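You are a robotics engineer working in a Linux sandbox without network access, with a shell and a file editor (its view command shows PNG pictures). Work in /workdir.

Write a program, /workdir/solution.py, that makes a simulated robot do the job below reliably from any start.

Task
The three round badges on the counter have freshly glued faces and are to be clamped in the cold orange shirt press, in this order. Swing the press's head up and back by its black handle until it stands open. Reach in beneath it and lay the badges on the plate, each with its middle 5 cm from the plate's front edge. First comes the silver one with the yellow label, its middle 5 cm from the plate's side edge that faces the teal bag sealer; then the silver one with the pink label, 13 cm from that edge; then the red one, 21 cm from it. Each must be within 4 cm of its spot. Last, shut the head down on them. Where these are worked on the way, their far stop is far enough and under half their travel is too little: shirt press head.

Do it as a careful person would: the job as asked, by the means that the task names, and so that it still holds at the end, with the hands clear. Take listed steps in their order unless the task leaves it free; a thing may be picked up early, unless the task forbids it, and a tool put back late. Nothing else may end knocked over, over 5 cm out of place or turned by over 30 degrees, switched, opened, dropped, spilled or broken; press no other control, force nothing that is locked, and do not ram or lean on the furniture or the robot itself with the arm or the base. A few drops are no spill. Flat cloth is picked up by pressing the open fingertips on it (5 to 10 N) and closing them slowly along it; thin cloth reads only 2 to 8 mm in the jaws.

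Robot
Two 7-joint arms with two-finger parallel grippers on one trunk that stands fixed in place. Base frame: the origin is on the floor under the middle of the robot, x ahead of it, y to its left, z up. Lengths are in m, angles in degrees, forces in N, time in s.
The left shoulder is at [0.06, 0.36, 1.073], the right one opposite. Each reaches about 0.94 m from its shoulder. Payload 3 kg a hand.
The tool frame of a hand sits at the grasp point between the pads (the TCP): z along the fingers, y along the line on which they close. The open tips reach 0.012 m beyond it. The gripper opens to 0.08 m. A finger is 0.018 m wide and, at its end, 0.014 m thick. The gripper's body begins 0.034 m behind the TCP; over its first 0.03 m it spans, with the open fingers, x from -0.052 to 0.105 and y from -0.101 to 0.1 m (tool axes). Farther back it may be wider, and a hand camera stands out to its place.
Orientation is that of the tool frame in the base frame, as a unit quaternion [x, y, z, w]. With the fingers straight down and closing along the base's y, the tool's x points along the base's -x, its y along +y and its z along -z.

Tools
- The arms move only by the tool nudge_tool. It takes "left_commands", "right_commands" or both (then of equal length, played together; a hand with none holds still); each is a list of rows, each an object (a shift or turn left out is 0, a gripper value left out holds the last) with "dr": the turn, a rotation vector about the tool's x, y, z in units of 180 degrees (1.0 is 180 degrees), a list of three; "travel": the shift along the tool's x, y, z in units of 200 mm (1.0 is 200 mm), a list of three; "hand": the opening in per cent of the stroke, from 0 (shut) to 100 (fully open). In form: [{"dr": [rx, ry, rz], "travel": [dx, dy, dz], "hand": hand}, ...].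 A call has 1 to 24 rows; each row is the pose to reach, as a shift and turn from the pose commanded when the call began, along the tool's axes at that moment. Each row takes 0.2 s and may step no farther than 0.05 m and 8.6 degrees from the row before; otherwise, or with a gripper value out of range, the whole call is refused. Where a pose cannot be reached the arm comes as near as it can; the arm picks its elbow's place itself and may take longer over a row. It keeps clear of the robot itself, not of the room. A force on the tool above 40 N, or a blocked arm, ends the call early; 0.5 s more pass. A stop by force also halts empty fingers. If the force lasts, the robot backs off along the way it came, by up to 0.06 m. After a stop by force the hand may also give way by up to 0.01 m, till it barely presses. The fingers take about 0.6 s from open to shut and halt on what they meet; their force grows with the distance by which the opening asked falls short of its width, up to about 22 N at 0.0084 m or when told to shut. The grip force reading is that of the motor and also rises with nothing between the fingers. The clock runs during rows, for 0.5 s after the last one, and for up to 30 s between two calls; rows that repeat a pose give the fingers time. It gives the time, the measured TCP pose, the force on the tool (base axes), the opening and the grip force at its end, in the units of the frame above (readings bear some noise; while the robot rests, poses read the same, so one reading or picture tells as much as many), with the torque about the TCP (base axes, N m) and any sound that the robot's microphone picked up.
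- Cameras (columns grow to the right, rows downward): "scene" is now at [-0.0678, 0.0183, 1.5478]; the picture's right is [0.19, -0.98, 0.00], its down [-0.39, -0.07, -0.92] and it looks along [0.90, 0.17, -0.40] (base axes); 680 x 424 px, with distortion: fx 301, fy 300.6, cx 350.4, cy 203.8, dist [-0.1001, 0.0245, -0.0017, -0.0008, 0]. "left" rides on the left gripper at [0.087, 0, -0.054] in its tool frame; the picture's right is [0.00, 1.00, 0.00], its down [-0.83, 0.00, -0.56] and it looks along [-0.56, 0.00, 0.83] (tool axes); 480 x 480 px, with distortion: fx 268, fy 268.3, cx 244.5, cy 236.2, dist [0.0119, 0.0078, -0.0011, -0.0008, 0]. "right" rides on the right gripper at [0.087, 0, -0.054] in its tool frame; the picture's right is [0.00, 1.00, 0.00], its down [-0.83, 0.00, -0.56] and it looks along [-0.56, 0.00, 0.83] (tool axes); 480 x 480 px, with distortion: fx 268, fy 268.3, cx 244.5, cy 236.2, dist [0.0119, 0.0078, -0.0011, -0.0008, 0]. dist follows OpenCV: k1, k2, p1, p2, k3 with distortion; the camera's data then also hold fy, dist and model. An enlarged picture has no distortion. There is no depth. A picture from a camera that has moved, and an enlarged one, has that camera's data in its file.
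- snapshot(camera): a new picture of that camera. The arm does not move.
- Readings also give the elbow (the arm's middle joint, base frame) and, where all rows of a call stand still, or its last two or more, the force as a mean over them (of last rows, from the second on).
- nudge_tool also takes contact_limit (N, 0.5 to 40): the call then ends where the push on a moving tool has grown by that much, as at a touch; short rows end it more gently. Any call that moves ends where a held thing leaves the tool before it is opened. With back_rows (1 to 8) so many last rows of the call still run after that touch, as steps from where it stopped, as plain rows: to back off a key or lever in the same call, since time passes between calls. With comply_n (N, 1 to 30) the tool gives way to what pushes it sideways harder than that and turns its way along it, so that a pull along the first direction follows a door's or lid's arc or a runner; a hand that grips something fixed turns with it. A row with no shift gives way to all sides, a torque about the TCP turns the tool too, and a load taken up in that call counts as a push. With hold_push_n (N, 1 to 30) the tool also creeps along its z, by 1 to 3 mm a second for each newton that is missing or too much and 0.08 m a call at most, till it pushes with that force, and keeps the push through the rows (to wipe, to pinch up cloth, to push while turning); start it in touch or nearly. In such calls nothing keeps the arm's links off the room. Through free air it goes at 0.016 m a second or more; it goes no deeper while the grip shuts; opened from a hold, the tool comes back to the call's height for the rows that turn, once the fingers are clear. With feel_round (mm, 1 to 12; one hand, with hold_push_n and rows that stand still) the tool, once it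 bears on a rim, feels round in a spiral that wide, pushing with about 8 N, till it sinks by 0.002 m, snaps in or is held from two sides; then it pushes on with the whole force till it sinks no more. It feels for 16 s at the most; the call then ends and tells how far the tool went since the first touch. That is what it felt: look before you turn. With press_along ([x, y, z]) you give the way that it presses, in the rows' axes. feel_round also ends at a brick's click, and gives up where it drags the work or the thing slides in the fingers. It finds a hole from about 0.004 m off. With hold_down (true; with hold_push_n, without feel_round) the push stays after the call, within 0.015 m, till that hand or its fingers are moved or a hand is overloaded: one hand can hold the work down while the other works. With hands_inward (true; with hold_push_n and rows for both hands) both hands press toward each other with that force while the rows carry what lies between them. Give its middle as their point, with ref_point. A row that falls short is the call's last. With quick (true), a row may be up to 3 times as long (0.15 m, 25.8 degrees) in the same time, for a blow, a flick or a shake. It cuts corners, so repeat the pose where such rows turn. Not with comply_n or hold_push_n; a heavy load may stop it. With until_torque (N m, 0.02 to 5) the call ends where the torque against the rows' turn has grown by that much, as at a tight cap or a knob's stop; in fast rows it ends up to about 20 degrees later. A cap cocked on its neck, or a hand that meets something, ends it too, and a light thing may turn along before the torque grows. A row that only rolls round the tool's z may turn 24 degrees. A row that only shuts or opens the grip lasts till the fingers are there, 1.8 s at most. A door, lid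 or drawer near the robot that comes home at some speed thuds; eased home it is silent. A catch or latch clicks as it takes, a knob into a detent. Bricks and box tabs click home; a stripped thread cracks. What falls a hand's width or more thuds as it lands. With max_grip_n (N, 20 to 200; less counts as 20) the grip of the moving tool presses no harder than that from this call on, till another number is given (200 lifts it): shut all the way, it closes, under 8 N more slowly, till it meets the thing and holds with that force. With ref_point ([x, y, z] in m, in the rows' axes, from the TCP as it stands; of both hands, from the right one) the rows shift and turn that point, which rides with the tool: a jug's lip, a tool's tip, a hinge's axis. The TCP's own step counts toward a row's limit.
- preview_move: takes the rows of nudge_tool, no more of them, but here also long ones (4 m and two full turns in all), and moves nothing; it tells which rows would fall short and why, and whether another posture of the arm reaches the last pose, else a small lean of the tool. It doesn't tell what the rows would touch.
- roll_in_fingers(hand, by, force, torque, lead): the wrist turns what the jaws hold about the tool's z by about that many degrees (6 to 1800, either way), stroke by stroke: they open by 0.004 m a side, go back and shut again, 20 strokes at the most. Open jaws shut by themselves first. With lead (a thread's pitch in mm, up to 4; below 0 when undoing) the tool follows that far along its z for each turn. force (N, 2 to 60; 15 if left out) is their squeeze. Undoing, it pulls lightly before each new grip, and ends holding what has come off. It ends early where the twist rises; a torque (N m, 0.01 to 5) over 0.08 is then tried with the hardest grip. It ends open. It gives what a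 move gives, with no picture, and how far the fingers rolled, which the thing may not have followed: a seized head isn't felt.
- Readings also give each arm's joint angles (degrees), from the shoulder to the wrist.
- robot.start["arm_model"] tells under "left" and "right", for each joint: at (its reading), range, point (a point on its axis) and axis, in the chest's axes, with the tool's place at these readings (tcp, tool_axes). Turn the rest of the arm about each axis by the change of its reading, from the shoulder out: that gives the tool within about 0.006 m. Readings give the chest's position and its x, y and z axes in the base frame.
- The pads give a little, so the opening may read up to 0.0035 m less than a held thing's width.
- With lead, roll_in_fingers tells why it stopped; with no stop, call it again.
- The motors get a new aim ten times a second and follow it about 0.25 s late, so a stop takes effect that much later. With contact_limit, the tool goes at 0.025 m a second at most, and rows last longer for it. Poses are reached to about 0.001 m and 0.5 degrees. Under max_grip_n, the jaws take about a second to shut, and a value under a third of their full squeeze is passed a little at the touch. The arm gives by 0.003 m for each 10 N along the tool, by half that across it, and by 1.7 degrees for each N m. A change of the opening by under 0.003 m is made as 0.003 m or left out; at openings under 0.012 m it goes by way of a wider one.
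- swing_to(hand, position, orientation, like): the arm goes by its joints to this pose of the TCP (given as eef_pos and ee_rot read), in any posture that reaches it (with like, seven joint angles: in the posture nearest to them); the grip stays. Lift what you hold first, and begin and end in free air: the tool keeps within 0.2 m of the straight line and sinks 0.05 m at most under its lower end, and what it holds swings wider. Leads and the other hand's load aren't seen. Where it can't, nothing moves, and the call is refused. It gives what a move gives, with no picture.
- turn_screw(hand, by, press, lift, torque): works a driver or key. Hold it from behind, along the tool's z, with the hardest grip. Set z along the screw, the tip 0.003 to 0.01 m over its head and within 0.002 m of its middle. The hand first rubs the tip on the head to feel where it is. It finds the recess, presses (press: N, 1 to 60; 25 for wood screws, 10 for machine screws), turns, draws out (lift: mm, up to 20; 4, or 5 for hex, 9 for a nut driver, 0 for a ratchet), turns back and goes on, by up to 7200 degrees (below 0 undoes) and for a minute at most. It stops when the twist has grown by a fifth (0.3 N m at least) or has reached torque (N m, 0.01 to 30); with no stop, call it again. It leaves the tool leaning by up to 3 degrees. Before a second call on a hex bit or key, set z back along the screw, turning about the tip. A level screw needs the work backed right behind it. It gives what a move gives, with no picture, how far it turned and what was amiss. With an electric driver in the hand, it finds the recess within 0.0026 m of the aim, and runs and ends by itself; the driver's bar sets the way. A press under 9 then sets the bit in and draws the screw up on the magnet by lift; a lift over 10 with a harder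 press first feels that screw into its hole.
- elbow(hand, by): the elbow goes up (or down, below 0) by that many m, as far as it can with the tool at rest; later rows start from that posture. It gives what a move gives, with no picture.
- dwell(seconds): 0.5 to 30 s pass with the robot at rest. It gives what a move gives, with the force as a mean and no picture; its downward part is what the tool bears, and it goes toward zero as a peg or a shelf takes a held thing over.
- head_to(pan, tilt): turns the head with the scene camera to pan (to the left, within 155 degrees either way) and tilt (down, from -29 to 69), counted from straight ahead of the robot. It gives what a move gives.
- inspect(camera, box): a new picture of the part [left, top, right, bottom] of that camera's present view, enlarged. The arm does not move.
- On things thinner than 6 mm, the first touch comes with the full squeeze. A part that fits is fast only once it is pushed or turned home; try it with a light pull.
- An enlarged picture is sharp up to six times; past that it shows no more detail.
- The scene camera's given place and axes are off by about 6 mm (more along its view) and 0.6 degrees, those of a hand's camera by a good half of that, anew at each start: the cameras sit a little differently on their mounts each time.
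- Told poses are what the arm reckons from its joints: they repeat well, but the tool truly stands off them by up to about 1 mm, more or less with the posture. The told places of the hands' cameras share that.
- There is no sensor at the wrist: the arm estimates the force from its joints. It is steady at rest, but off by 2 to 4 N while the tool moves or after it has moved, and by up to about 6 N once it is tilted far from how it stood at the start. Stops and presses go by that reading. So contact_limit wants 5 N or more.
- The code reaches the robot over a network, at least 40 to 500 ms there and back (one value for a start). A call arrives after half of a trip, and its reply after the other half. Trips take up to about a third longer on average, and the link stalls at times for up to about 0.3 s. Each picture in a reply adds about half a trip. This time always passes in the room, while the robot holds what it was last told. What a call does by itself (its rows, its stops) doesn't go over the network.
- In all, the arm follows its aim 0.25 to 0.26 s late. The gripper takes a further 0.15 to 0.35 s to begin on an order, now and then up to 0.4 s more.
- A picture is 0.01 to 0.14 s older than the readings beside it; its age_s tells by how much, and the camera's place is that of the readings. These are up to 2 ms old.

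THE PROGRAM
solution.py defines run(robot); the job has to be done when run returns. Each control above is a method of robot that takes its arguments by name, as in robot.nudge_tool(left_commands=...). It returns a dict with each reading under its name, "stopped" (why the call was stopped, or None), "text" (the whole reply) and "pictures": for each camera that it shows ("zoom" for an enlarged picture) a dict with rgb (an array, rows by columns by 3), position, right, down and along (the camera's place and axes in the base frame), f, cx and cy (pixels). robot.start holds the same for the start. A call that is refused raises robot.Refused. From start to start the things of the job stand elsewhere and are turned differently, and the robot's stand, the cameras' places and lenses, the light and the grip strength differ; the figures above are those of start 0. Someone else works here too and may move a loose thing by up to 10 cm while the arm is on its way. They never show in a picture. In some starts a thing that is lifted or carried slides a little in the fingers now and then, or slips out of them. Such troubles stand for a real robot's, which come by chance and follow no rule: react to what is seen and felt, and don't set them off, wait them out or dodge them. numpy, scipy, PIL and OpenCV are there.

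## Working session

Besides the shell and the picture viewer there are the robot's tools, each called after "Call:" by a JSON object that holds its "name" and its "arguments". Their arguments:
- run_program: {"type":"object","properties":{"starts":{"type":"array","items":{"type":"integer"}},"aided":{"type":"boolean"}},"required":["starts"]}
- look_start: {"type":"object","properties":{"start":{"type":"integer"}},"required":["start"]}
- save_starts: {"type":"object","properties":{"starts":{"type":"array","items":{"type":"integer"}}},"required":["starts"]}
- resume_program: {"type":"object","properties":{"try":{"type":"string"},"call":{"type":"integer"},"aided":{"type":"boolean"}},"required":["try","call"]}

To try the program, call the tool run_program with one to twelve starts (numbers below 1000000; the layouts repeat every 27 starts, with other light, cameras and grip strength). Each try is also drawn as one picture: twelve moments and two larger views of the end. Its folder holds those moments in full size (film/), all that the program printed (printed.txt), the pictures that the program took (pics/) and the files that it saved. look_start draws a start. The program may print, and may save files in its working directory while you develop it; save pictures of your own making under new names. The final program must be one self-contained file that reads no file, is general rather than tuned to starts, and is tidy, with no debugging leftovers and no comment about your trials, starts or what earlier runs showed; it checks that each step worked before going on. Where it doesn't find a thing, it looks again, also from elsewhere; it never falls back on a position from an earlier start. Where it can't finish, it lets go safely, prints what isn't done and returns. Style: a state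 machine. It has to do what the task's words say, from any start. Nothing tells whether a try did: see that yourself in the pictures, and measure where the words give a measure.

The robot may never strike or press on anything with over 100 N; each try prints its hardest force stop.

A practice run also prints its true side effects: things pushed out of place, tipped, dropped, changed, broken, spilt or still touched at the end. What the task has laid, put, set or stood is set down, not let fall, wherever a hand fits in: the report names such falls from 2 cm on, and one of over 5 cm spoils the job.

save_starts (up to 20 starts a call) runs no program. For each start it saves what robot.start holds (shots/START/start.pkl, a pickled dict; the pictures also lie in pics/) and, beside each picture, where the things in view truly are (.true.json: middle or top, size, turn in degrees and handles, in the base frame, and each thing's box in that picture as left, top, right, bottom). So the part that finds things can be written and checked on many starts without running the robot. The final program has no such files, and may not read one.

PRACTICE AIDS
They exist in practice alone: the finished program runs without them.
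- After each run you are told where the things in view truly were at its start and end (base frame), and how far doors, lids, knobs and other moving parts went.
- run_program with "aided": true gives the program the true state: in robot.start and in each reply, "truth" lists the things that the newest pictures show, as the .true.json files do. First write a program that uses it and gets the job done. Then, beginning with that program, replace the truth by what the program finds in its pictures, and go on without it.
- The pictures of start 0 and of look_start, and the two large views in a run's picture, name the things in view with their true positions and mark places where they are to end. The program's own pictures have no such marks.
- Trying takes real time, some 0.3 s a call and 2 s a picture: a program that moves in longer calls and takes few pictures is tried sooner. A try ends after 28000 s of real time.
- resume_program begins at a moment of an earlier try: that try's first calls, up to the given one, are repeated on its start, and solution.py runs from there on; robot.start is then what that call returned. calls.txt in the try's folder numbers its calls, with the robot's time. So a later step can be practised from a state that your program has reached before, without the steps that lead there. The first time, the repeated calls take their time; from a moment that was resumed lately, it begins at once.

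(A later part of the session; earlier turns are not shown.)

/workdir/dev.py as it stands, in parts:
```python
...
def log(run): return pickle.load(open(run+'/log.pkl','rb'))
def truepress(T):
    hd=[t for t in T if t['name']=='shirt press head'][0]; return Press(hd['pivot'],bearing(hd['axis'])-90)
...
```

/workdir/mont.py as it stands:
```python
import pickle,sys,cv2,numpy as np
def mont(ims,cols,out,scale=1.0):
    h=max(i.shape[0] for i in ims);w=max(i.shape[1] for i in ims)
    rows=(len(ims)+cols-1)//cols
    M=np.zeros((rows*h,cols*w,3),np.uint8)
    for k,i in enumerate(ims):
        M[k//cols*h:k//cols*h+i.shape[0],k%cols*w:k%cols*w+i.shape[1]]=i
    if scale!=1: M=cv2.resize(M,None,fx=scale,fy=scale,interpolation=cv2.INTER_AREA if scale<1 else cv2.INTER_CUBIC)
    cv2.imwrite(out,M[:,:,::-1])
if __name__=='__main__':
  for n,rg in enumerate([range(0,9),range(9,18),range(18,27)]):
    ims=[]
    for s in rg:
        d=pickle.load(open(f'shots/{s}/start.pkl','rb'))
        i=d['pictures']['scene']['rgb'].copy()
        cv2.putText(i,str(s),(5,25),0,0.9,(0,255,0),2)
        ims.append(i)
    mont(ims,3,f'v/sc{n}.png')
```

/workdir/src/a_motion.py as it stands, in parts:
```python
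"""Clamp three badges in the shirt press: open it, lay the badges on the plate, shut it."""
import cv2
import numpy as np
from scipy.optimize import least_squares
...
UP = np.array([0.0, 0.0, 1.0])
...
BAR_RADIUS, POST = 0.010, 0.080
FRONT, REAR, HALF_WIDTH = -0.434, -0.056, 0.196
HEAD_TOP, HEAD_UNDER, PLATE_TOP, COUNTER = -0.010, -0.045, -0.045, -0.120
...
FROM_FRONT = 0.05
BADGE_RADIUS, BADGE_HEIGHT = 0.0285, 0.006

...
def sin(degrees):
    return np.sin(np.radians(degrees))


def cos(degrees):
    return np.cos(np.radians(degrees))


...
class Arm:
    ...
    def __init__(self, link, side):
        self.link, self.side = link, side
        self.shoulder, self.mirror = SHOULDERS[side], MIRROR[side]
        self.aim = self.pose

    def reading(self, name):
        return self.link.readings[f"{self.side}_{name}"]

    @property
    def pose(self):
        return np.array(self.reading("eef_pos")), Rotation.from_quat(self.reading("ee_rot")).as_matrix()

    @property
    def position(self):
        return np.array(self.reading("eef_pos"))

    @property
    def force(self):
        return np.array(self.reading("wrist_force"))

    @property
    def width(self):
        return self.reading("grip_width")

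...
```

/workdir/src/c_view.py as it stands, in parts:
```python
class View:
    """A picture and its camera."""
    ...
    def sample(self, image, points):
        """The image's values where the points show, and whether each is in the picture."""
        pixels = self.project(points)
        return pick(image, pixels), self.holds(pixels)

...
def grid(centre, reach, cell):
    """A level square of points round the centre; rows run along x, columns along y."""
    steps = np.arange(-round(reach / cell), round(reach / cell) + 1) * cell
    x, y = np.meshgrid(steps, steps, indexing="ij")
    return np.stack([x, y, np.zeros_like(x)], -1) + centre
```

View /workdir/v/a.png

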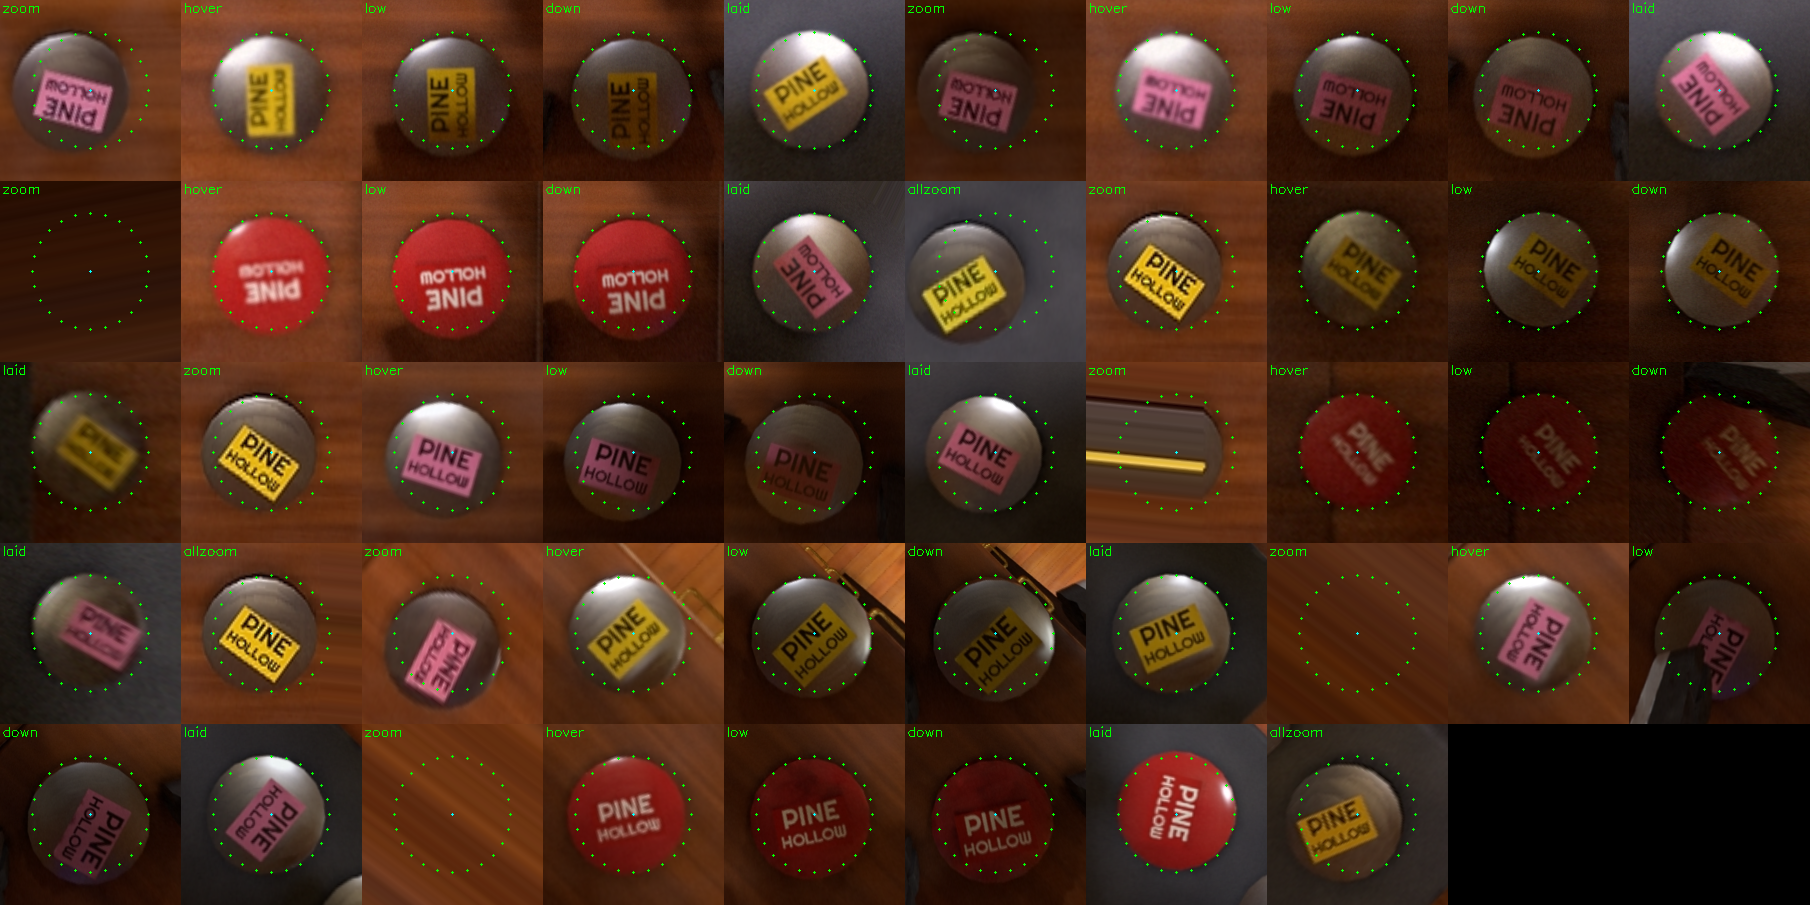

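```bash
cd /workdir; python3 - <<'E'
s=open('src/a_motion.py').read()
s=s.replace("BADGE_RADIUS, BADGE_HEIGHT = 0.0285, 0.006","BADGE_RADIUS, RIM_HEIGHT, FACE_HEIGHT = 0.029, 0.002, 0.008")
s=s.replace("-0.434, -0.056, 0.196","-0.434, -0.056, 0.197")
open('src/a_motion.py','w').write(s)
s=open('src/c_view.py').read()
s=s.replace('''    @property
    def robot(self):''','''    @property
    def tones(self):
        """Log brightness, log red to green and log blue to green: shade changes little but the first."""
        red, green, blue = np.moveaxis(np.log(self.colours + 6.0), -1, 0)
        return np.dstack([(red + green) / 2.0, red - green, blue - green])

    @property
    def robot(self):''').replace('@property','@cached_property')
open('src/c_view.py','w').write(s)
s=open('src/a_motion.py').read()
s=s.replace("import cv2\n","from functools import cached_property\n\nimport cv2\n",1)
open('src/a_motion.py','w').write(s)
E
cat > src/e_findbadge.py <<'E'


def rings(centre, radii, count=36):
    """Level circles of points round the centre, one row for each radius."""
    angles = np.arange(count) * 360.0 / count
    return centre + np.multiply.outer(radii, np.stack([cos(angles), sin(angles), 0.0 * angles], -1))


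def is_teal(tones):
    return (tones[..., 1] < -0.35) & (tones[..., 2] > -0.3)


def find_discs(view, centre, reach):
    """Round outlines of a badge's size on the level surface round the centre, the clearest first."""
    points = grid(centre + RIM_HEIGHT * UP, reach + 0.04, 0.001)
    tones, inside = view.sample(view.tones, points)
    tones = cv2.GaussianBlur(tones * np.float32([0.6, 1.0, 1.0]), (0, 0), 1.0)
    along_x, along_y = np.gradient(tones, axis=(0, 1))
    xx, yy, xy = (np.sum(a * b, -1) for a, b in ((along_x, along_x), (along_y, along_y), (along_x, along_y)))
    weight = (inside / (xx + yy + 0.03 ** 2)).astype(np.float32)
    offsets = grid(np.zeros(3), BADGE_RADIUS + 0.005, 0.001)
    ring = np.exp(-0.5 * ((np.hypot(offsets[..., 0], offsets[..., 1]) - BADGE_RADIUS) / 0.001) ** 2)
    ring /= ring.sum()
    double = 2.0 * np.arctan2(offsets[..., 1], offsets[..., 0])
    score = cv2.filter2D((xx - yy) * weight, -1, ring * np.cos(double))
    score += cv2.filter2D(2.0 * xy * weight, -1, ring * np.sin(double))
    score[:35], score[-35:], score[:, :35], score[:, -35:] = 0.0, 0.0, 0.0, 0.0
    peaks = np.argwhere((score > 0.2) & (score == cv2.dilate(score, np.ones((41, 41), np.uint8))))
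    discs = [(float(score[row, column]), points[row, column] - RIM_HEIGHT * UP) for row, column in peaks]
    return sorted(discs, key=lambda disc: -disc[0])


def disc_features(view, place):
    rim = view.sample(view.tones, rings(place + 0.004 * UP, [0.021, 0.023, 0.025]))[0].reshape(-1, 3)
    face = view.sample(view.tones, rings(place + FACE_HEIGHT * UP, [0.003, 0.006, 0.009, 0.011]))[0].reshape(-1, 3)
    around = view.sample(view.tones, rings(place, [0.052, 0.058]))[0]
    face = np.median(face[face[:, 0] >= np.median(face[:, 0])], 0)
    return np.median(rim, 0), face, is_teal(around).mean()
E
cat > evalb.py <<'E'
from dev import *
def badges(T):
    out=[]
    for t in T or []:
        if t['name'] in('badge blank','pin badge') and not any(np.allclose(t['centre'],o['centre']) for o in out): out.append(t)
    return out
if __name__=='__main__':
  for r in sys.argv[1:]:
    L=log(r); P=truepress(L[0]['truth'])
    for i,l in enumerate(L):
        if l['tag'] not in ('hover','low','down','laid','zoom','allzoom'): continue
        v=View(l['pic']); bs=badges(l['truth'])
        z=P.plate if l['tag'] in('laid','allzoom') else P.counter
        c=v.position+v.axes[2]*(z-v.position[2])/v.axes[2][2]
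        t=time.time(); ds=find_discs(v,c,0.25); t=time.time()-t
        for sc,p in ds[:5]:
            rim,face,teal=disc_features(v,p)
            b=min(bs,key=lambda b:np.linalg.norm(b['centre']-p)) if bs else None
            e=1000*(p-b['centre'])[:2] if bs else np.array([999,999])
            ok=np.hypot(*e)<20 and abs(b['centre'][2]-z)<0.01
            print(r[-7:],i,l['tag'],f'{sc:.2f}',np.round(rim,2),np.round(face-rim,2),f'{teal:.2f}',(b['name'],e.round()) if ok else '-----')
E
python3 evalb.py runs/014_start0 runs/014_start2 runs/014_start12
```

```text
_start0 3 hover 0.90 [ 3.98  1.47 -0.28] [ 0.71 -0.98  0.1 ] 0.01 ('pin badge', array([ 4., -0.]))
_start0 3 hover 0.85 [ 4.55  0.24 -0.12] [ 0.64 -0.02 -1.53] 0.00 ('badge blank', array([ 2., -1.]))
_start0 3 hover 0.66 [ 4.09  0.54 -0.26] [-0.05  0.1   0.33] 0.29 -----
_start0 3 hover 0.49 [ 4.88  0.27 -0.07] [0.17 0.29 0.29] 0.00 ('badge blank', array([ 1., -1.]))
_start0 3 hover 0.49 [3.58 0.11 0.01] [ 0.11  0.06 -0.  ] 0.25 -----
_start0 4 low 0.79 [ 4.02  0.42 -0.2 ] [ 0.59 -0.08 -1.8 ] 0.00 ('badge blank', array([ 3., -1.]))
_start0 4 low 0.37 [ 3.61  0.36 -0.22] [-0.02 -0.13  0.09] 0.00 ('pin badge', array([-1., -2.]))
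_start0 4 low 0.36 [ 4.21  0.49 -0.35] [-0.21 -0.01  0.08] 0.07 -----
_start0 4 low 0.30 [ 4.57  0.61 -0.49] [ 0.02  0.02 -0.13] 0.00 -----
_start0 4 low 0.27 [ 4.14  0.68 -0.68] [ 0.07 -0.02  0.03] 0.00 -----
_start0 5 down 0.75 [ 4.02  0.4  -0.24] [ 0.06  0.18 -1.5 ] 0.00 ('badge blank', array([ 5., -1.]))
_start0 5 down 0.30 [ 4.09  0.49 -0.24] [ 0.37 -0.07  0.12] 0.00 ('pin badge', array([9., 2.]))
_start0 5 down 0.27 [ 4.45  0.66 -0.61] [ 0.07 -0.05  0.13] 0.00 -----
_start0 5 down 0.25 [ 3.82  0.49 -0.42] [-0.15  0.35 -0.51] 0.00 -----
_start0 5 down 0.24 [ 3.56  0.48 -0.26] [ 0.08  0.36 -0.43] 0.00 -----
_start0 8 laid 0.81 [ 4.51  0.2  -0.08] [ 0.63  0.04 -1.45] 0.00 ('badge blank', array([-0., -3.]))
_start0 8 laid 0.30 [ 3.75  0.18 -0.07] [ 0.21 -0.04  0.02] 0.00 -----
_start0 8 laid 0.26 [ 4.86  0.58 -0.36] [ 0.33 -0.03  0.05] 0.00 -----
_start0 8 laid 0.26 [ 3.76  0.22 -0.12] [-0.14  0.07 -0.05] 0.00 -----
_start0 8 laid 0.25 [ 3.81  0.18 -0.09] [ 0.57 -0.02  0.01] 0.00 -----
_start0 10 hover 0.83 [ 4.54  0.23 -0.07] [0.49 0.34 0.32] 0.00 ('badge blank', array([ 1., -2.]))
_start0 10 hover 0.40 [3.35 0.03 0.  ] [-0.03  0.04  0.03] 0.15 -----
_start0 10 hover 0.39 [ 4.32 -0.66  0.05] [-0.05 -0.07  0.01] 0.19 -----
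_start0 10 hover 0.31 [ 4.03  0.15 -0.  ] [ 0.   -0.01 -0.  ] 0.00 -----
_start0 10 hover 0.28 [ 2.98  0.19 -0.14] [ 0.24  0.09 -0.17] 0.18 -----
_start0 11 low 0.84 [ 4.03  0.37 -0.26] [0.16 0.4  0.27] 0.00 ('badge blank', array([ 3., -3.]))
_start0 11 low 0.27 [ 3.61  0.66 -0.66] [ 0.12 -0.03  0.07] 0.00 -----
_start0 11 low 0.27 [ 3.14  0.04 -0.  ] [-0.07  0.1   0.03] 0.01 -----
_start0 11 low 0.23 [ 3.85  0.4  -0.31] [ 0.06 -0.03  0.05] 0.00 -----
_start0 11 low 0.22 [ 4.41  0.56 -0.53] [ 0.12 -0.01 -0.02] 0.00 -----
_start0 12 down 0.79 [ 4.11  0.4  -0.32] [0.15 0.34 0.26] 0.00 ('badge blank', array([ 4., -3.]))
_start0 12 down 0.27 [ 3.71  0.74 -0.87] [ 0.02 -0.05  0.09] 0.00 -----
_start0 12 down 0.22 [ 4.62  0.59 -0.6 ] [ 0.04 -0.01  0.03] 0.00 -----
_start0 12 down 0.20 [ 4.46  0.57 -0.48] [ 0.17 -0.01 -0.02] 0.00 -----
_start0 15 laid 0.86 [ 4.29  0.21 -0.17] [ 0.52  0.14 -1.5 ] 0.00 ('badge blank', array([ 0., -1.]))
_start0 15 laid 0.80 [ 4.45  0.19 -0.07] [0.45 0.41 0.3 ] 0.00 ('badge blank', array([ 0., -3.]))
_start0 15 laid 0.29 [4.53 0.11 0.  ] [-0.21 -0.02  0.03] 0.00 -----
_start0 15 laid 0.25 [ 3.94  0.16 -0.04] [ 0.05 -0.02  0.01] 0.00 -----
_start0 15 laid 0.25 [ 4.88  0.7  -0.65] [ 0.15  0.03 -0.07] 0.00 -----
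_start0 17 hover 0.90 [ 4.48  1.41 -0.1 ] [ 0.69 -0.98  0.05] 0.08 ('pin badge', array([ 1., -1.]))
_start0 17 hover 0.80 [ 4.1   0.65 -0.37] [0.27 0.06 0.76] 0.62 -----
_start0 17 hover 0.46 [3.67 0.09 0.01] [ 0.05  0.11 -0.  ] 0.18 -----
_start0 17 hover 0.39 [3.78 0.14 0.04] [ 1.39 -0.32 -0.21] 0.00 -----
_start0 17 hover 0.37 [ 4.33 -0.78  0.05] [-0.05 -0.1  -0.  ] 0.21 -----
_start0 18 low 0.93 [ 4.28  1.41 -0.08] [ 0.82 -1.03  0.02] 0.00 ('pin badge', array([ 4., -1.]))
_start0 18 low 0.50 [ 3.85  0.73 -0.78] [0.04 0.08 0.64] 0.19 -----
_start0 18 low 0.35 [3.64 0.14 0.01] [ 0.22 -0.01 -0.03] 0.03 -----
_start0 18 low 0.29 [ 3.72  0.07 -0.15] [ 0.04 -0.21 -0.15] 0.03 -----
_start0 18 low 0.28 [3.56 0.58 0.31] [ 0.26 -0.07  0.02] 0.00 -----
_start0 19 down 0.83 [ 4.03  1.36 -0.11] [ 0.89 -1.    0.02] 0.00 ('pin badge', array([4., 0.]))
_start0 19 down 0.33 [3.7  0.57 0.44] [ 0.47 -0.04 -0.59] 0.00 -----
_start0 19 down 0.31 [ 3.97  0.56 -0.48] [0.12 0.01 0.02] 0.07 -----
_start0 19 down 0.30 [4.23 0.57 0.02] [ 0.04  0.   -0.02] 0.00 -----
_start0 19 down 0.28 [ 4.03 -0.23 -0.05] [ 0.73  0.44 -0.09] 0.10 -----
_start0 22 laid 0.85 [ 4.29  0.23 -0.16] [0.39 0.44 0.29] 0.00 ('badge blank', array([ 0., -2.]))
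_start0 22 laid 0.29 [4.28 0.09 0.03] [ 0.05 -0.01 -0.01] 0.00 -----
_start0 22 laid 0.28 [ 4.08  0.4  -0.52] [ 0.01 -0.01 -0.01] 0.00 -----
_start0 22 laid 0.27 [ 4.05  0.62 -0.8 ] [0.   0.01 0.06] 0.00 -----
_start0 22 laid 0.25 [ 4.32  0.58 -0.87] [ 0.03 -0.01  0.01] 0.00 -----
_start2 2 zoom 0.91 [ 4.18  0.29 -0.16] [0.84 0.29 0.32] 0.00 ('badge blank', array([ 3., -6.]))
_start2 2 zoom 0.89 [ 4.29  0.28 -0.22] [ 0.96 -0.06 -1.25] 0.00 ('badge blank', array([ 1., -6.]))
_start2 2 zoom 0.29 [ 4.1   0.62 -0.63] [ 0.02 -0.04  0.12] 0.28 -----
_start2 2 zoom 0.28 [ 4.18  0.67 -0.78] [-0.01  0.02  0.  ] 0.00 -----
_start2 2 zoom 0.25 [4.28 0.1  0.01] [ 0.12 -0.01  0.  ] 0.00 -----
_start2 3 hover 0.84 [ 4.07  0.29 -0.19] [0.66 0.33 0.38] 0.00 ('badge blank', array([-2., -2.]))
_start2 3 hover 0.83 [ 3.98  0.31 -0.39] [ 0.46  0.02 -1.51] 0.00 ('badge blank', array([-2.,  1.]))
_start2 3 hover 0.34 [3.75 0.05 0.  ] [ 0.02  0.   -0.01] 0.00 -----
_start2 3 hover 0.25 [ 3.12  0.26 -0.19] [-0.21 -0.13  0.08] 0.31 -----
_start2 3 hover 0.25 [ 3.29  0.32 -0.19] [ 0.02 -0.11  0.06] 0.00 -----
_start2 4 low 0.88 [ 4.02  0.32 -0.34] [ 0.17  0.07 -1.5 ] 0.00 ('badge blank', array([-1.,  1.]))
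_start2 4 low 0.79 [ 4.37  0.37 -0.27] [0.57 0.15 0.38] 0.00 ('badge blank', array([-1., -2.]))
_start2 4 low 0.39 [ 3.67  0.6  -0.54] [ 0.3  -0.1   0.14] 0.00 -----
_start2 4 low 0.25 [ 3.58  0.61 -0.64] [ 0.11  0.02 -0.11] 0.00 -----
_start2 4 low 0.24 [ 4.51  0.51 -0.5 ] [ 0.03 -0.02  0.04] 0.00 -----
_start2 5 down 0.87 [ 4.22  0.32 -0.31] [ 0.09  0.11 -1.53] 0.00 ('badge blank', array([-1.,  1.]))
_start2 5 down 0.55 [ 4.16  0.36 -0.28] [0.86 0.03 0.34] 0.00 ('badge blank', array([-1., -9.]))
_start2 5 down 0.33 [ 3.78  0.6  -0.54] [ 0.38 -0.08  0.12] 0.00 -----
_start2 5 down 0.24 [ 4.05  0.27 -0.19] [ 0.02 -0.02  0.09] 0.00 -----
_start2 5 down 0.23 [ 3.8   0.75 -0.86] [ 0.07 -0.04 -0.04] 0.00 -----
_start2 8 laid 0.34 [ 3.35 -0.81  0.02] [ 0.03  0.   -0.  ] 0.33 -----
_start2 8 laid 0.29 [ 3.26  0.26 -0.15] [ 0.01 -0.04 -0.  ] 0.00 -----
_start2 8 laid 0.29 [ 3.34 -0.7   0.01] [ 0.01 -0.03  0.  ] 0.56 -----
_start2 8 laid 0.28 [ 3.25  0.25 -0.19] [-0.17 -0.   -0.03] 0.00 -----
_start2 8 laid 0.28 [ 4.19  0.58 -0.61] [ 0.01 -0.02  0.1 ] 0.00 -----
_start2 9 zoom 0.90 [ 4.18  0.29 -0.16] [0.81 0.29 0.33] 0.00 ('badge blank', array([ 3., -6.]))
_start2 9 zoom 0.89 [ 4.28  0.28 -0.25] [ 0.94 -0.05 -1.17] 0.00 ('badge blank', array([ 1., -6.]))
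_start2 9 zoom 0.25 [ 4.19  0.66 -0.79] [-0.03  0.02 -0.  ] 0.00 -----
_start2 9 zoom 0.24 [ 4.32  0.64 -0.68] [-0.06  0.04 -0.06] 0.00 -----
_start2 9 zoom 0.23 [ 4.17  0.66 -0.64] [ 0.09 -0.07  0.11] 0.00 -----
_start2 10 hover 0.91 [ 4.34  0.15 -0.11] [ 0.8   0.07 -1.47] 0.00 ('badge blank', array([ 3., -5.]))
_start2 10 hover 0.87 [ 4.32  0.22 -0.09] [0.56 0.37 0.33] 0.00 ('badge blank', array([ 3., -5.]))
_start2 10 hover 0.38 [ 3.32 -0.06 -0.01] [-0.27 -0.05 -0.02] 0.31 -----
_start2 10 hover 0.36 [ 3.18  0.43 -0.31] [ 0.03 -0.02  0.02] 0.71 -----
_start2 10 hover 0.29 [ 3.56  0.25 -0.08] [ 0.23 -0.1   0.06] 0.00 -----
_start2 11 low 0.88 [ 3.88  0.4  -0.35] [0.42 0.28 0.54] 0.00 ('badge blank', array([ 5., -6.]))
_start2 11 low 0.35 [ 4.42  0.18 -0.17] [ 0.86  0.05 -2.03] 0.00 ('badge blank', array([ 5., -6.]))
_start2 11 low 0.31 [ 3.45 -0.02  0.03] [ 0.12 -0.4   0.  ] 0.26 -----
_start2 11 low 0.27 [2.97 0.14 0.01] [ 0.19 -0.11 -0.06] 0.01 -----
_start2 11 low 0.25 [ 3.32  0.54 -0.4 ] [-0.21  0.02 -0.04] 0.04 -----
_start2 12 down 0.84 [ 4.    0.37 -0.36] [-0.11  0.42 -0.22] 0.00 ('badge blank', array([ 5., -5.]))
_start2 12 down 0.28 [ 3.53  0.55 -0.53] [ 0.12 -0.07  0.15] 0.04 -----
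_start2 12 down 0.27 [3.2  0.11 0.02] [ 0.08 -0.01  0.03] 0.01 -----
_start2 12 down 0.21 [ 4.56  0.55 -0.59] [ 0.01  0.01 -0.06] 0.00 -----
_start2 12 down 0.21 [ 3.67  0.56 -0.5 ] [ 0.66 -0.02  0.08] 0.00 -----
_start2 15 laid 0.84 [ 4.21  0.23 -0.15] [0.35 0.45 0.26] 0.00 ('badge blank', array([ 0., -6.]))
_start2 15 laid 0.29 [ 4.19  0.11 -0.06] [ 0.04 -0.02  0.02] 0.00 -----
_start2 15 laid 0.28 [ 3.25  0.31 -0.2 ] [-0.02  0.1  -0.08] 0.00 -----
_start2 15 laid 0.26 [ 4.33  0.57 -0.89] [ 0.05 -0.01  0.01] 0.00 -----
_start2 15 laid 0.26 [ 4.73  0.74 -0.75] [ 0.22  0.02 -0.06] 0.00 -----
_start2 16 zoom 0.25 [ 4.27  0.32 -0.31] [ 0.52 -0.07 -0.5 ] 0.00 ('badge blank', array([ 1., -5.]))
_start2 17 hover 0.87 [ 3.71  1.43 -0.4 ] [ 0.73 -0.94  0.14] 0.00 ('pin badge', array([-1.,  0.]))
_start2 17 hover 0.70 [4.23 0.62 0.05] [0.28 0.   0.33] 0.54 -----
_start2 17 hover 0.46 [3.33 0.05 0.01] [-0.04 -0.02 -0.03] 0.28 -----
_start2 17 hover 0.34 [3.73 0.47 0.65] [ 0.35 -0.04 -0.02] 0.03 -----
_start2 17 hover 0.33 [ 2.84  0.16 -0.13] [0.06 0.04 0.01] 0.22 -----
_start2 18 low 0.77 [ 3.42  1.32 -0.48] [ 0.57 -0.73  0.05] 0.00 ('pin badge', array([-1.,  1.]))
_start2 18 low 0.32 [ 3.84  0.59 -0.58] [-0.14  0.    0.01] 0.03 -----
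_start2 18 low 0.26 [ 3.97  0.25 -0.2 ] [ 0.09 -0.09  0.06] 0.00 -----
_start2 18 low 0.25 [ 4.21  0.64 -0.76] [ 0.07 -0.01  0.07] 0.00 -----
_start2 18 low 0.25 [ 3.55  0.72 -0.84] [ 0.26 -0.03  0.03] 0.00 -----
_start2 19 down 0.68 [ 3.61  1.12 -0.49] [ 0.52 -0.53 -0.03] 0.00 ('pin badge', array([-2.,  0.]))
_start2 19 down 0.31 [ 3.52  0.22 -0.08] [ 1.02 -0.27 -0.  ] 0.00 -----
_start2 19 down 0.26 [ 3.35  0.3  -0.08] [ 0.7  -0.68  0.06] 0.08 -----
_start2 19 down 0.26 [ 4.34  0.58 -0.59] [-0.2  -0.06  0.13] 0.00 -----
_start2 19 down 0.22 [ 3.26  0.77 -0.66] [ 0.22  0.02 -0.2 ] 0.00 -----
_start2 22 laid 0.74 [ 4.18  0.22 -0.21] [0.48 0.39 0.37] 0.00 ('badge blank', array([-2., -1.]))
_start2 22 laid 0.28 [4.14 0.05 0.01] [ 0.04 -0.01 -0.  ] 0.00 -----
_start2 22 laid 0.27 [ 4.07  0.58 -0.57] [-0.01 -0.    0.  ] 0.07 -----
_start2 22 laid 0.27 [ 2.93  0.29 -0.18] [ 0.08  0.06 -0.11] 0.00 -----
_start2 22 laid 0.26 [ 3.94  0.52 -0.46] [-0.19 -0.03  0.03] 0.28 -----
_start2 24 allzoom 0.73 [ 4.2   0.22 -0.14] [0.82 0.37 0.28] 0.00 ('badge blank', array([-3., -5.]))
_start2 24 allzoom 0.46 [ 4.3   0.36 -0.36] [ 0.94 -0.13 -1.06] 0.00 -----
_start2 24 allzoom 0.30 [4.18 0.09 0.02] [ 0.06 -0.01 -0.  ] 0.00 -----
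_start2 24 allzoom 0.29 [ 4.77  0.78 -0.83] [ 0.09  0.   -0.04] 0.00 -----
_start2 24 allzoom 0.28 [ 4.36  0.65 -0.78] [ 0.08 -0.01 -0.01] 0.00 -----
start12 2 zoom 0.29 [ 3.48  0.08 -0.06] [-0.24  0.12 -0.06] 0.18 -----
start12 2 zoom 0.20 [ 4.05  0.62 -0.62] [ 0.04  0.01 -0.  ] 0.03 -----
start12 3 hover 0.90 [ 3.74  1.5  -0.54] [ 0.61 -0.86  0.2 ] 0.00 ('pin badge', array([ 2., -4.]))
start12 3 hover 0.88 [ 4.07  0.32 -0.3 ] [0.46 0.36 0.4 ] 0.00 ('badge blank', array([ 1., -5.]))
start12 3 hover 0.78 [ 4.55  0.18 -0.21] [ 0.48  0.03 -1.35] 0.00 ('badge blank', array([ 0., -3.]))
start12 3 hover 0.77 [ 4.23  0.61 -0.11] [-0.14  0.04  0.54] 0.47 -----
start12 3 hover 0.37 [ 4.19 -0.42 -0.05] [ 0.59  0.3  -0.04] 0.07 -----
start12 4 low 0.79 [ 3.8   1.28 -0.5 ] [ 0.38 -0.53  0.07] 0.00 ('pin badge', array([ 8., -2.]))
start12 4 low 0.78 [ 4.16  0.19 -0.24] [ 0.29  0.11 -1.67] 0.00 ('badge blank', array([ 2., -1.]))
start12 4 low 0.45 [ 4.04  0.5  -0.26] [0.33 0.18 0.29] 0.00 ('badge blank', array([ 4., -3.]))
start12 4 low 0.30 [ 3.97  0.54 -0.68] [ 1.02  0.01 -0.18] 0.00 -----
start12 4 low 0.29 [ 3.55  0.24 -0.21] [-0.01 -0.06  0.07] 0.00 -----
start12 5 down 0.71 [ 3.77  1.18 -0.48] [ 0.41 -0.45 -0.02] 0.00 ('pin badge', array([ 8., -3.]))
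start12 5 down 0.70 [ 3.95  0.22 -0.21] [ 0.23  0.1  -1.46] 0.00 ('badge blank', array([ 3., -1.]))
start12 5 down 0.26 [ 3.3   0.58 -0.34] [ 0.07  0.24 -0.43] 0.00 -----
start12 5 down 0.26 [ 3.61  0.46 -0.19] [-0.05 -0.15 -0.02] 0.00 ('badge blank', array([ 5., -4.]))
start12 5 down 0.21 [ 4.8   0.6  -0.89] [ 0.04 -0.03 -0.04] 0.00 -----
start12 8 laid 0.84 [ 4.2   0.2  -0.23] [ 0.61  0.07 -1.51] 0.00 ('badge blank', array([ 0., -3.]))
start12 8 laid 0.38 [ 3.49 -0.75  0.04] [ 0.03 -0.01  0.  ] 0.33 -----
start12 8 laid 0.38 [ 3.63  0.09 -0.04] [ 0.09 -0.03  0.02] 0.00 -----
start12 8 laid 0.33 [ 3.42  0.21 -0.29] [-0.06 -0.01  0.02] 0.00 -----
start12 8 laid 0.29 [ 3.48  0.1  -0.07] [ 0.08 -0.02  0.02] 0.00 -----
start12 9 zoom 0.25 [ 3.62  0.02 -0.03] [-0.2   0.17 -0.03] 0.21 -----
start12 9 zoom 0.22 [ 3.39  0.4  -0.39] [-0.68 -0.1   0.19] 0.00 -----
start12 9 zoom 0.21 [ 4.06  0.65 -0.67] [ 0.06 -0.04  0.17] 0.07 -----
start12 9 zoom 0.21 [ 4.71  0.24 -0.3 ] [ 0.24 -0.04  0.03] 0.00 -----
start12 10 hover 0.92 [ 4.13  1.43 -0.3 ] [ 0.51 -0.83  0.12] 0.00 ('pin badge', array([ 1., -4.]))
start12 10 hover 0.84 [ 4.28  0.24 -0.15] [0.5  0.35 0.34] 0.00 ('badge blank', array([ 1., -3.]))
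start12 10 hover 0.61 [4.33 0.55 0.08] [-0.19  0.07  0.37] 0.31 -----
start12 10 hover 0.34 [ 4.19 -0.2  -0.1 ] [0.36 0.02 0.01] 0.04 -----
start12 10 hover 0.32 [ 3.53  0.16 -0.1 ] [ 0.04 -0.01  0.01] 0.14 -----
start12 11 low 0.87 [ 4.11  1.42 -0.4 ] [ 0.52 -0.79  0.19] 0.00 ('pin badge', array([5., 0.]))
start12 11 low 0.58 [ 3.71  0.39 -0.28] [0.26 0.32 0.38] 0.00 ('badge blank', array([ 2., -2.]))
start12 11 low 0.29 [ 4.66  0.57 -0.08] [-0.38  0.05 -0.43] 0.00 -----
start12 11 low 0.28 [ 3.74  0.73 -0.94] [ 0.11  0.01 -0.09] 0.00 -----
start12 11 low 0.26 [ 4.28  0.58 -0.59] [ 0.05 -0.02  0.1 ] 0.00 -----
start12 12 down 0.64 [ 3.87  0.4  -0.18] [0.17 0.27 0.32] 0.00 ('badge blank', array([ 4., -1.]))
start12 12 down 0.34 [ 4.14  0.6  -0.28] [ 0.46 -0.    0.07] 0.00 ('pin badge', array([ 1., -3.]))
start12 12 down 0.30 [ 3.44  0.65 -0.41] [ 0.03  0.01 -0.18] 0.00 -----
start12 12 down 0.26 [ 3.74  0.68 -0.74] [ 0.3  -0.05  0.05] 0.00 -----
start12 12 down 0.22 [ 3.79  0.63 -0.69] [0.41 0.78 0.51] 0.00 -----
start12 15 laid 0.83 [ 4.07  0.27 -0.33] [ 0.37  0.09 -1.42] 0.00 ('badge blank', array([ 1., -2.]))
start12 15 laid 0.81 [ 4.18  0.16 -0.1 ] [0.41 0.45 0.3 ] 0.00 ('badge blank', array([-0., -3.]))
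start12 15 laid 0.35 [ 3.59  0.09 -0.03] [ 0.11 -0.03  0.02] 0.00 -----
start12 15 laid 0.31 [ 3.83  0.33 -0.36] [ 0.07  0.04 -0.02] 0.00 -----
start12 15 laid 0.30 [ 4.17  0.6  -0.6 ] [ 0.14 -0.02 -0.04] 0.00 -----
start12 17 hover 0.91 [ 4.1   1.44 -0.21] [ 0.69 -0.98  0.09] 0.00 ('pin badge', array([-1., -3.]))
start12 17 hover 0.79 [ 4.    0.56 -0.2 ] [ 0.31 -0.02  0.57] 0.76 -----
start12 17 hover 0.40 [ 3.29  0.12 -0.05] [ 1.67 -0.52 -0.2 ] 0.00 -----
start12 17 hover 0.36 [ 3.97 -0.28 -0.11] [0.48 0.11 0.02] 0.10 -----
start12 17 hover 0.33 [ 3.12  0.1  -0.04] [0.09 0.03 0.02] 0.12 -----
start12 18 low 0.91 [ 4.12  0.59 -0.7 ] [ 0.06 -0.02  0.35] 0.00 -----
start12 18 low 0.88 [ 3.6   1.43 -0.35] [ 0.8  -0.93  0.07] 0.00 ('pin badge', array([ 2., -3.]))
start12 18 low 0.36 [ 4.3   0.   -0.12] [ 0.03  0.02 -0.01] 0.00 -----
start12 18 low 0.31 [ 4.32  0.02 -0.14] [ 0.06  0.01 -0.03] 0.00 -----
start12 18 low 0.30 [3.38 0.62 0.18] [ 0.26 -0.19 -0.01] 0.00 -----
start12 19 down 0.70 [ 3.54  1.34 -0.29] [ 0.79 -0.86  0.04] 0.00 ('pin badge', array([ 2., -3.]))
start12 19 down 0.52 [ 4.23  0.59 -0.21] [0.51 0.05 0.27] 0.00 -----
start12 19 down 0.29 [ 4.15  0.26 -0.28] [ 0.03 -0.09  0.03] 0.00 -----
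start12 19 down 0.26 [ 3.42  0.54 -0.66] [ 0.12  0.24 -0.13] 0.00 -----
start12 19 down 0.25 [ 3.52  0.29 -0.48] [ 0.61 -0.03 -0.08] 0.00 -----
start12 22 laid 0.95 [ 4.32  1.36 -0.13] [ 0.75 -0.99  0.05] 0.00 ('pin badge', array([-2.,  1.]))
start12 22 laid 0.83 [ 4.3   0.14 -0.09] [0.43 0.46 0.27] 0.00 ('badge blank', array([-1.,  2.]))
start12 22 laid 0.32 [4.07 0.05 0.03] [ 0.03 -0.01  0.01] 0.00 -----
start12 22 laid 0.29 [ 3.8   0.11 -0.05] [ 0.09 -0.03  0.02] 0.00 -----
start12 22 laid 0.29 [ 3.75  0.12 -0.1 ] [ 0.04  0.02 -0.03] 0.00 -----
start12 24 allzoom 0.97 [ 4.27  1.45 -0.26] [ 0.67 -1.01  0.07] 0.00 ('pin badge', array([ 2., -7.]))
start12 24 allzoom 0.80 [ 4.14  0.32 -0.29] [ 0.67  0.04 -1.39] 0.00 ('badge blank', array([ 4., -7.]))
start12 24 allzoom 0.72 [ 4.11  0.25 -0.23] [0.47 0.5  0.18] 0.00 ('badge blank', array([ 3., -7.]))
start12 24 allzoom 0.40 [ 4.63  0.83 -0.92] [ 0.03 -0.    0.03] 0.00 -----
start12 24 allzoom 0.36 [ 4.25  0.64 -0.52] [ 0.02  0.07 -0.31] 0.00 -----
```

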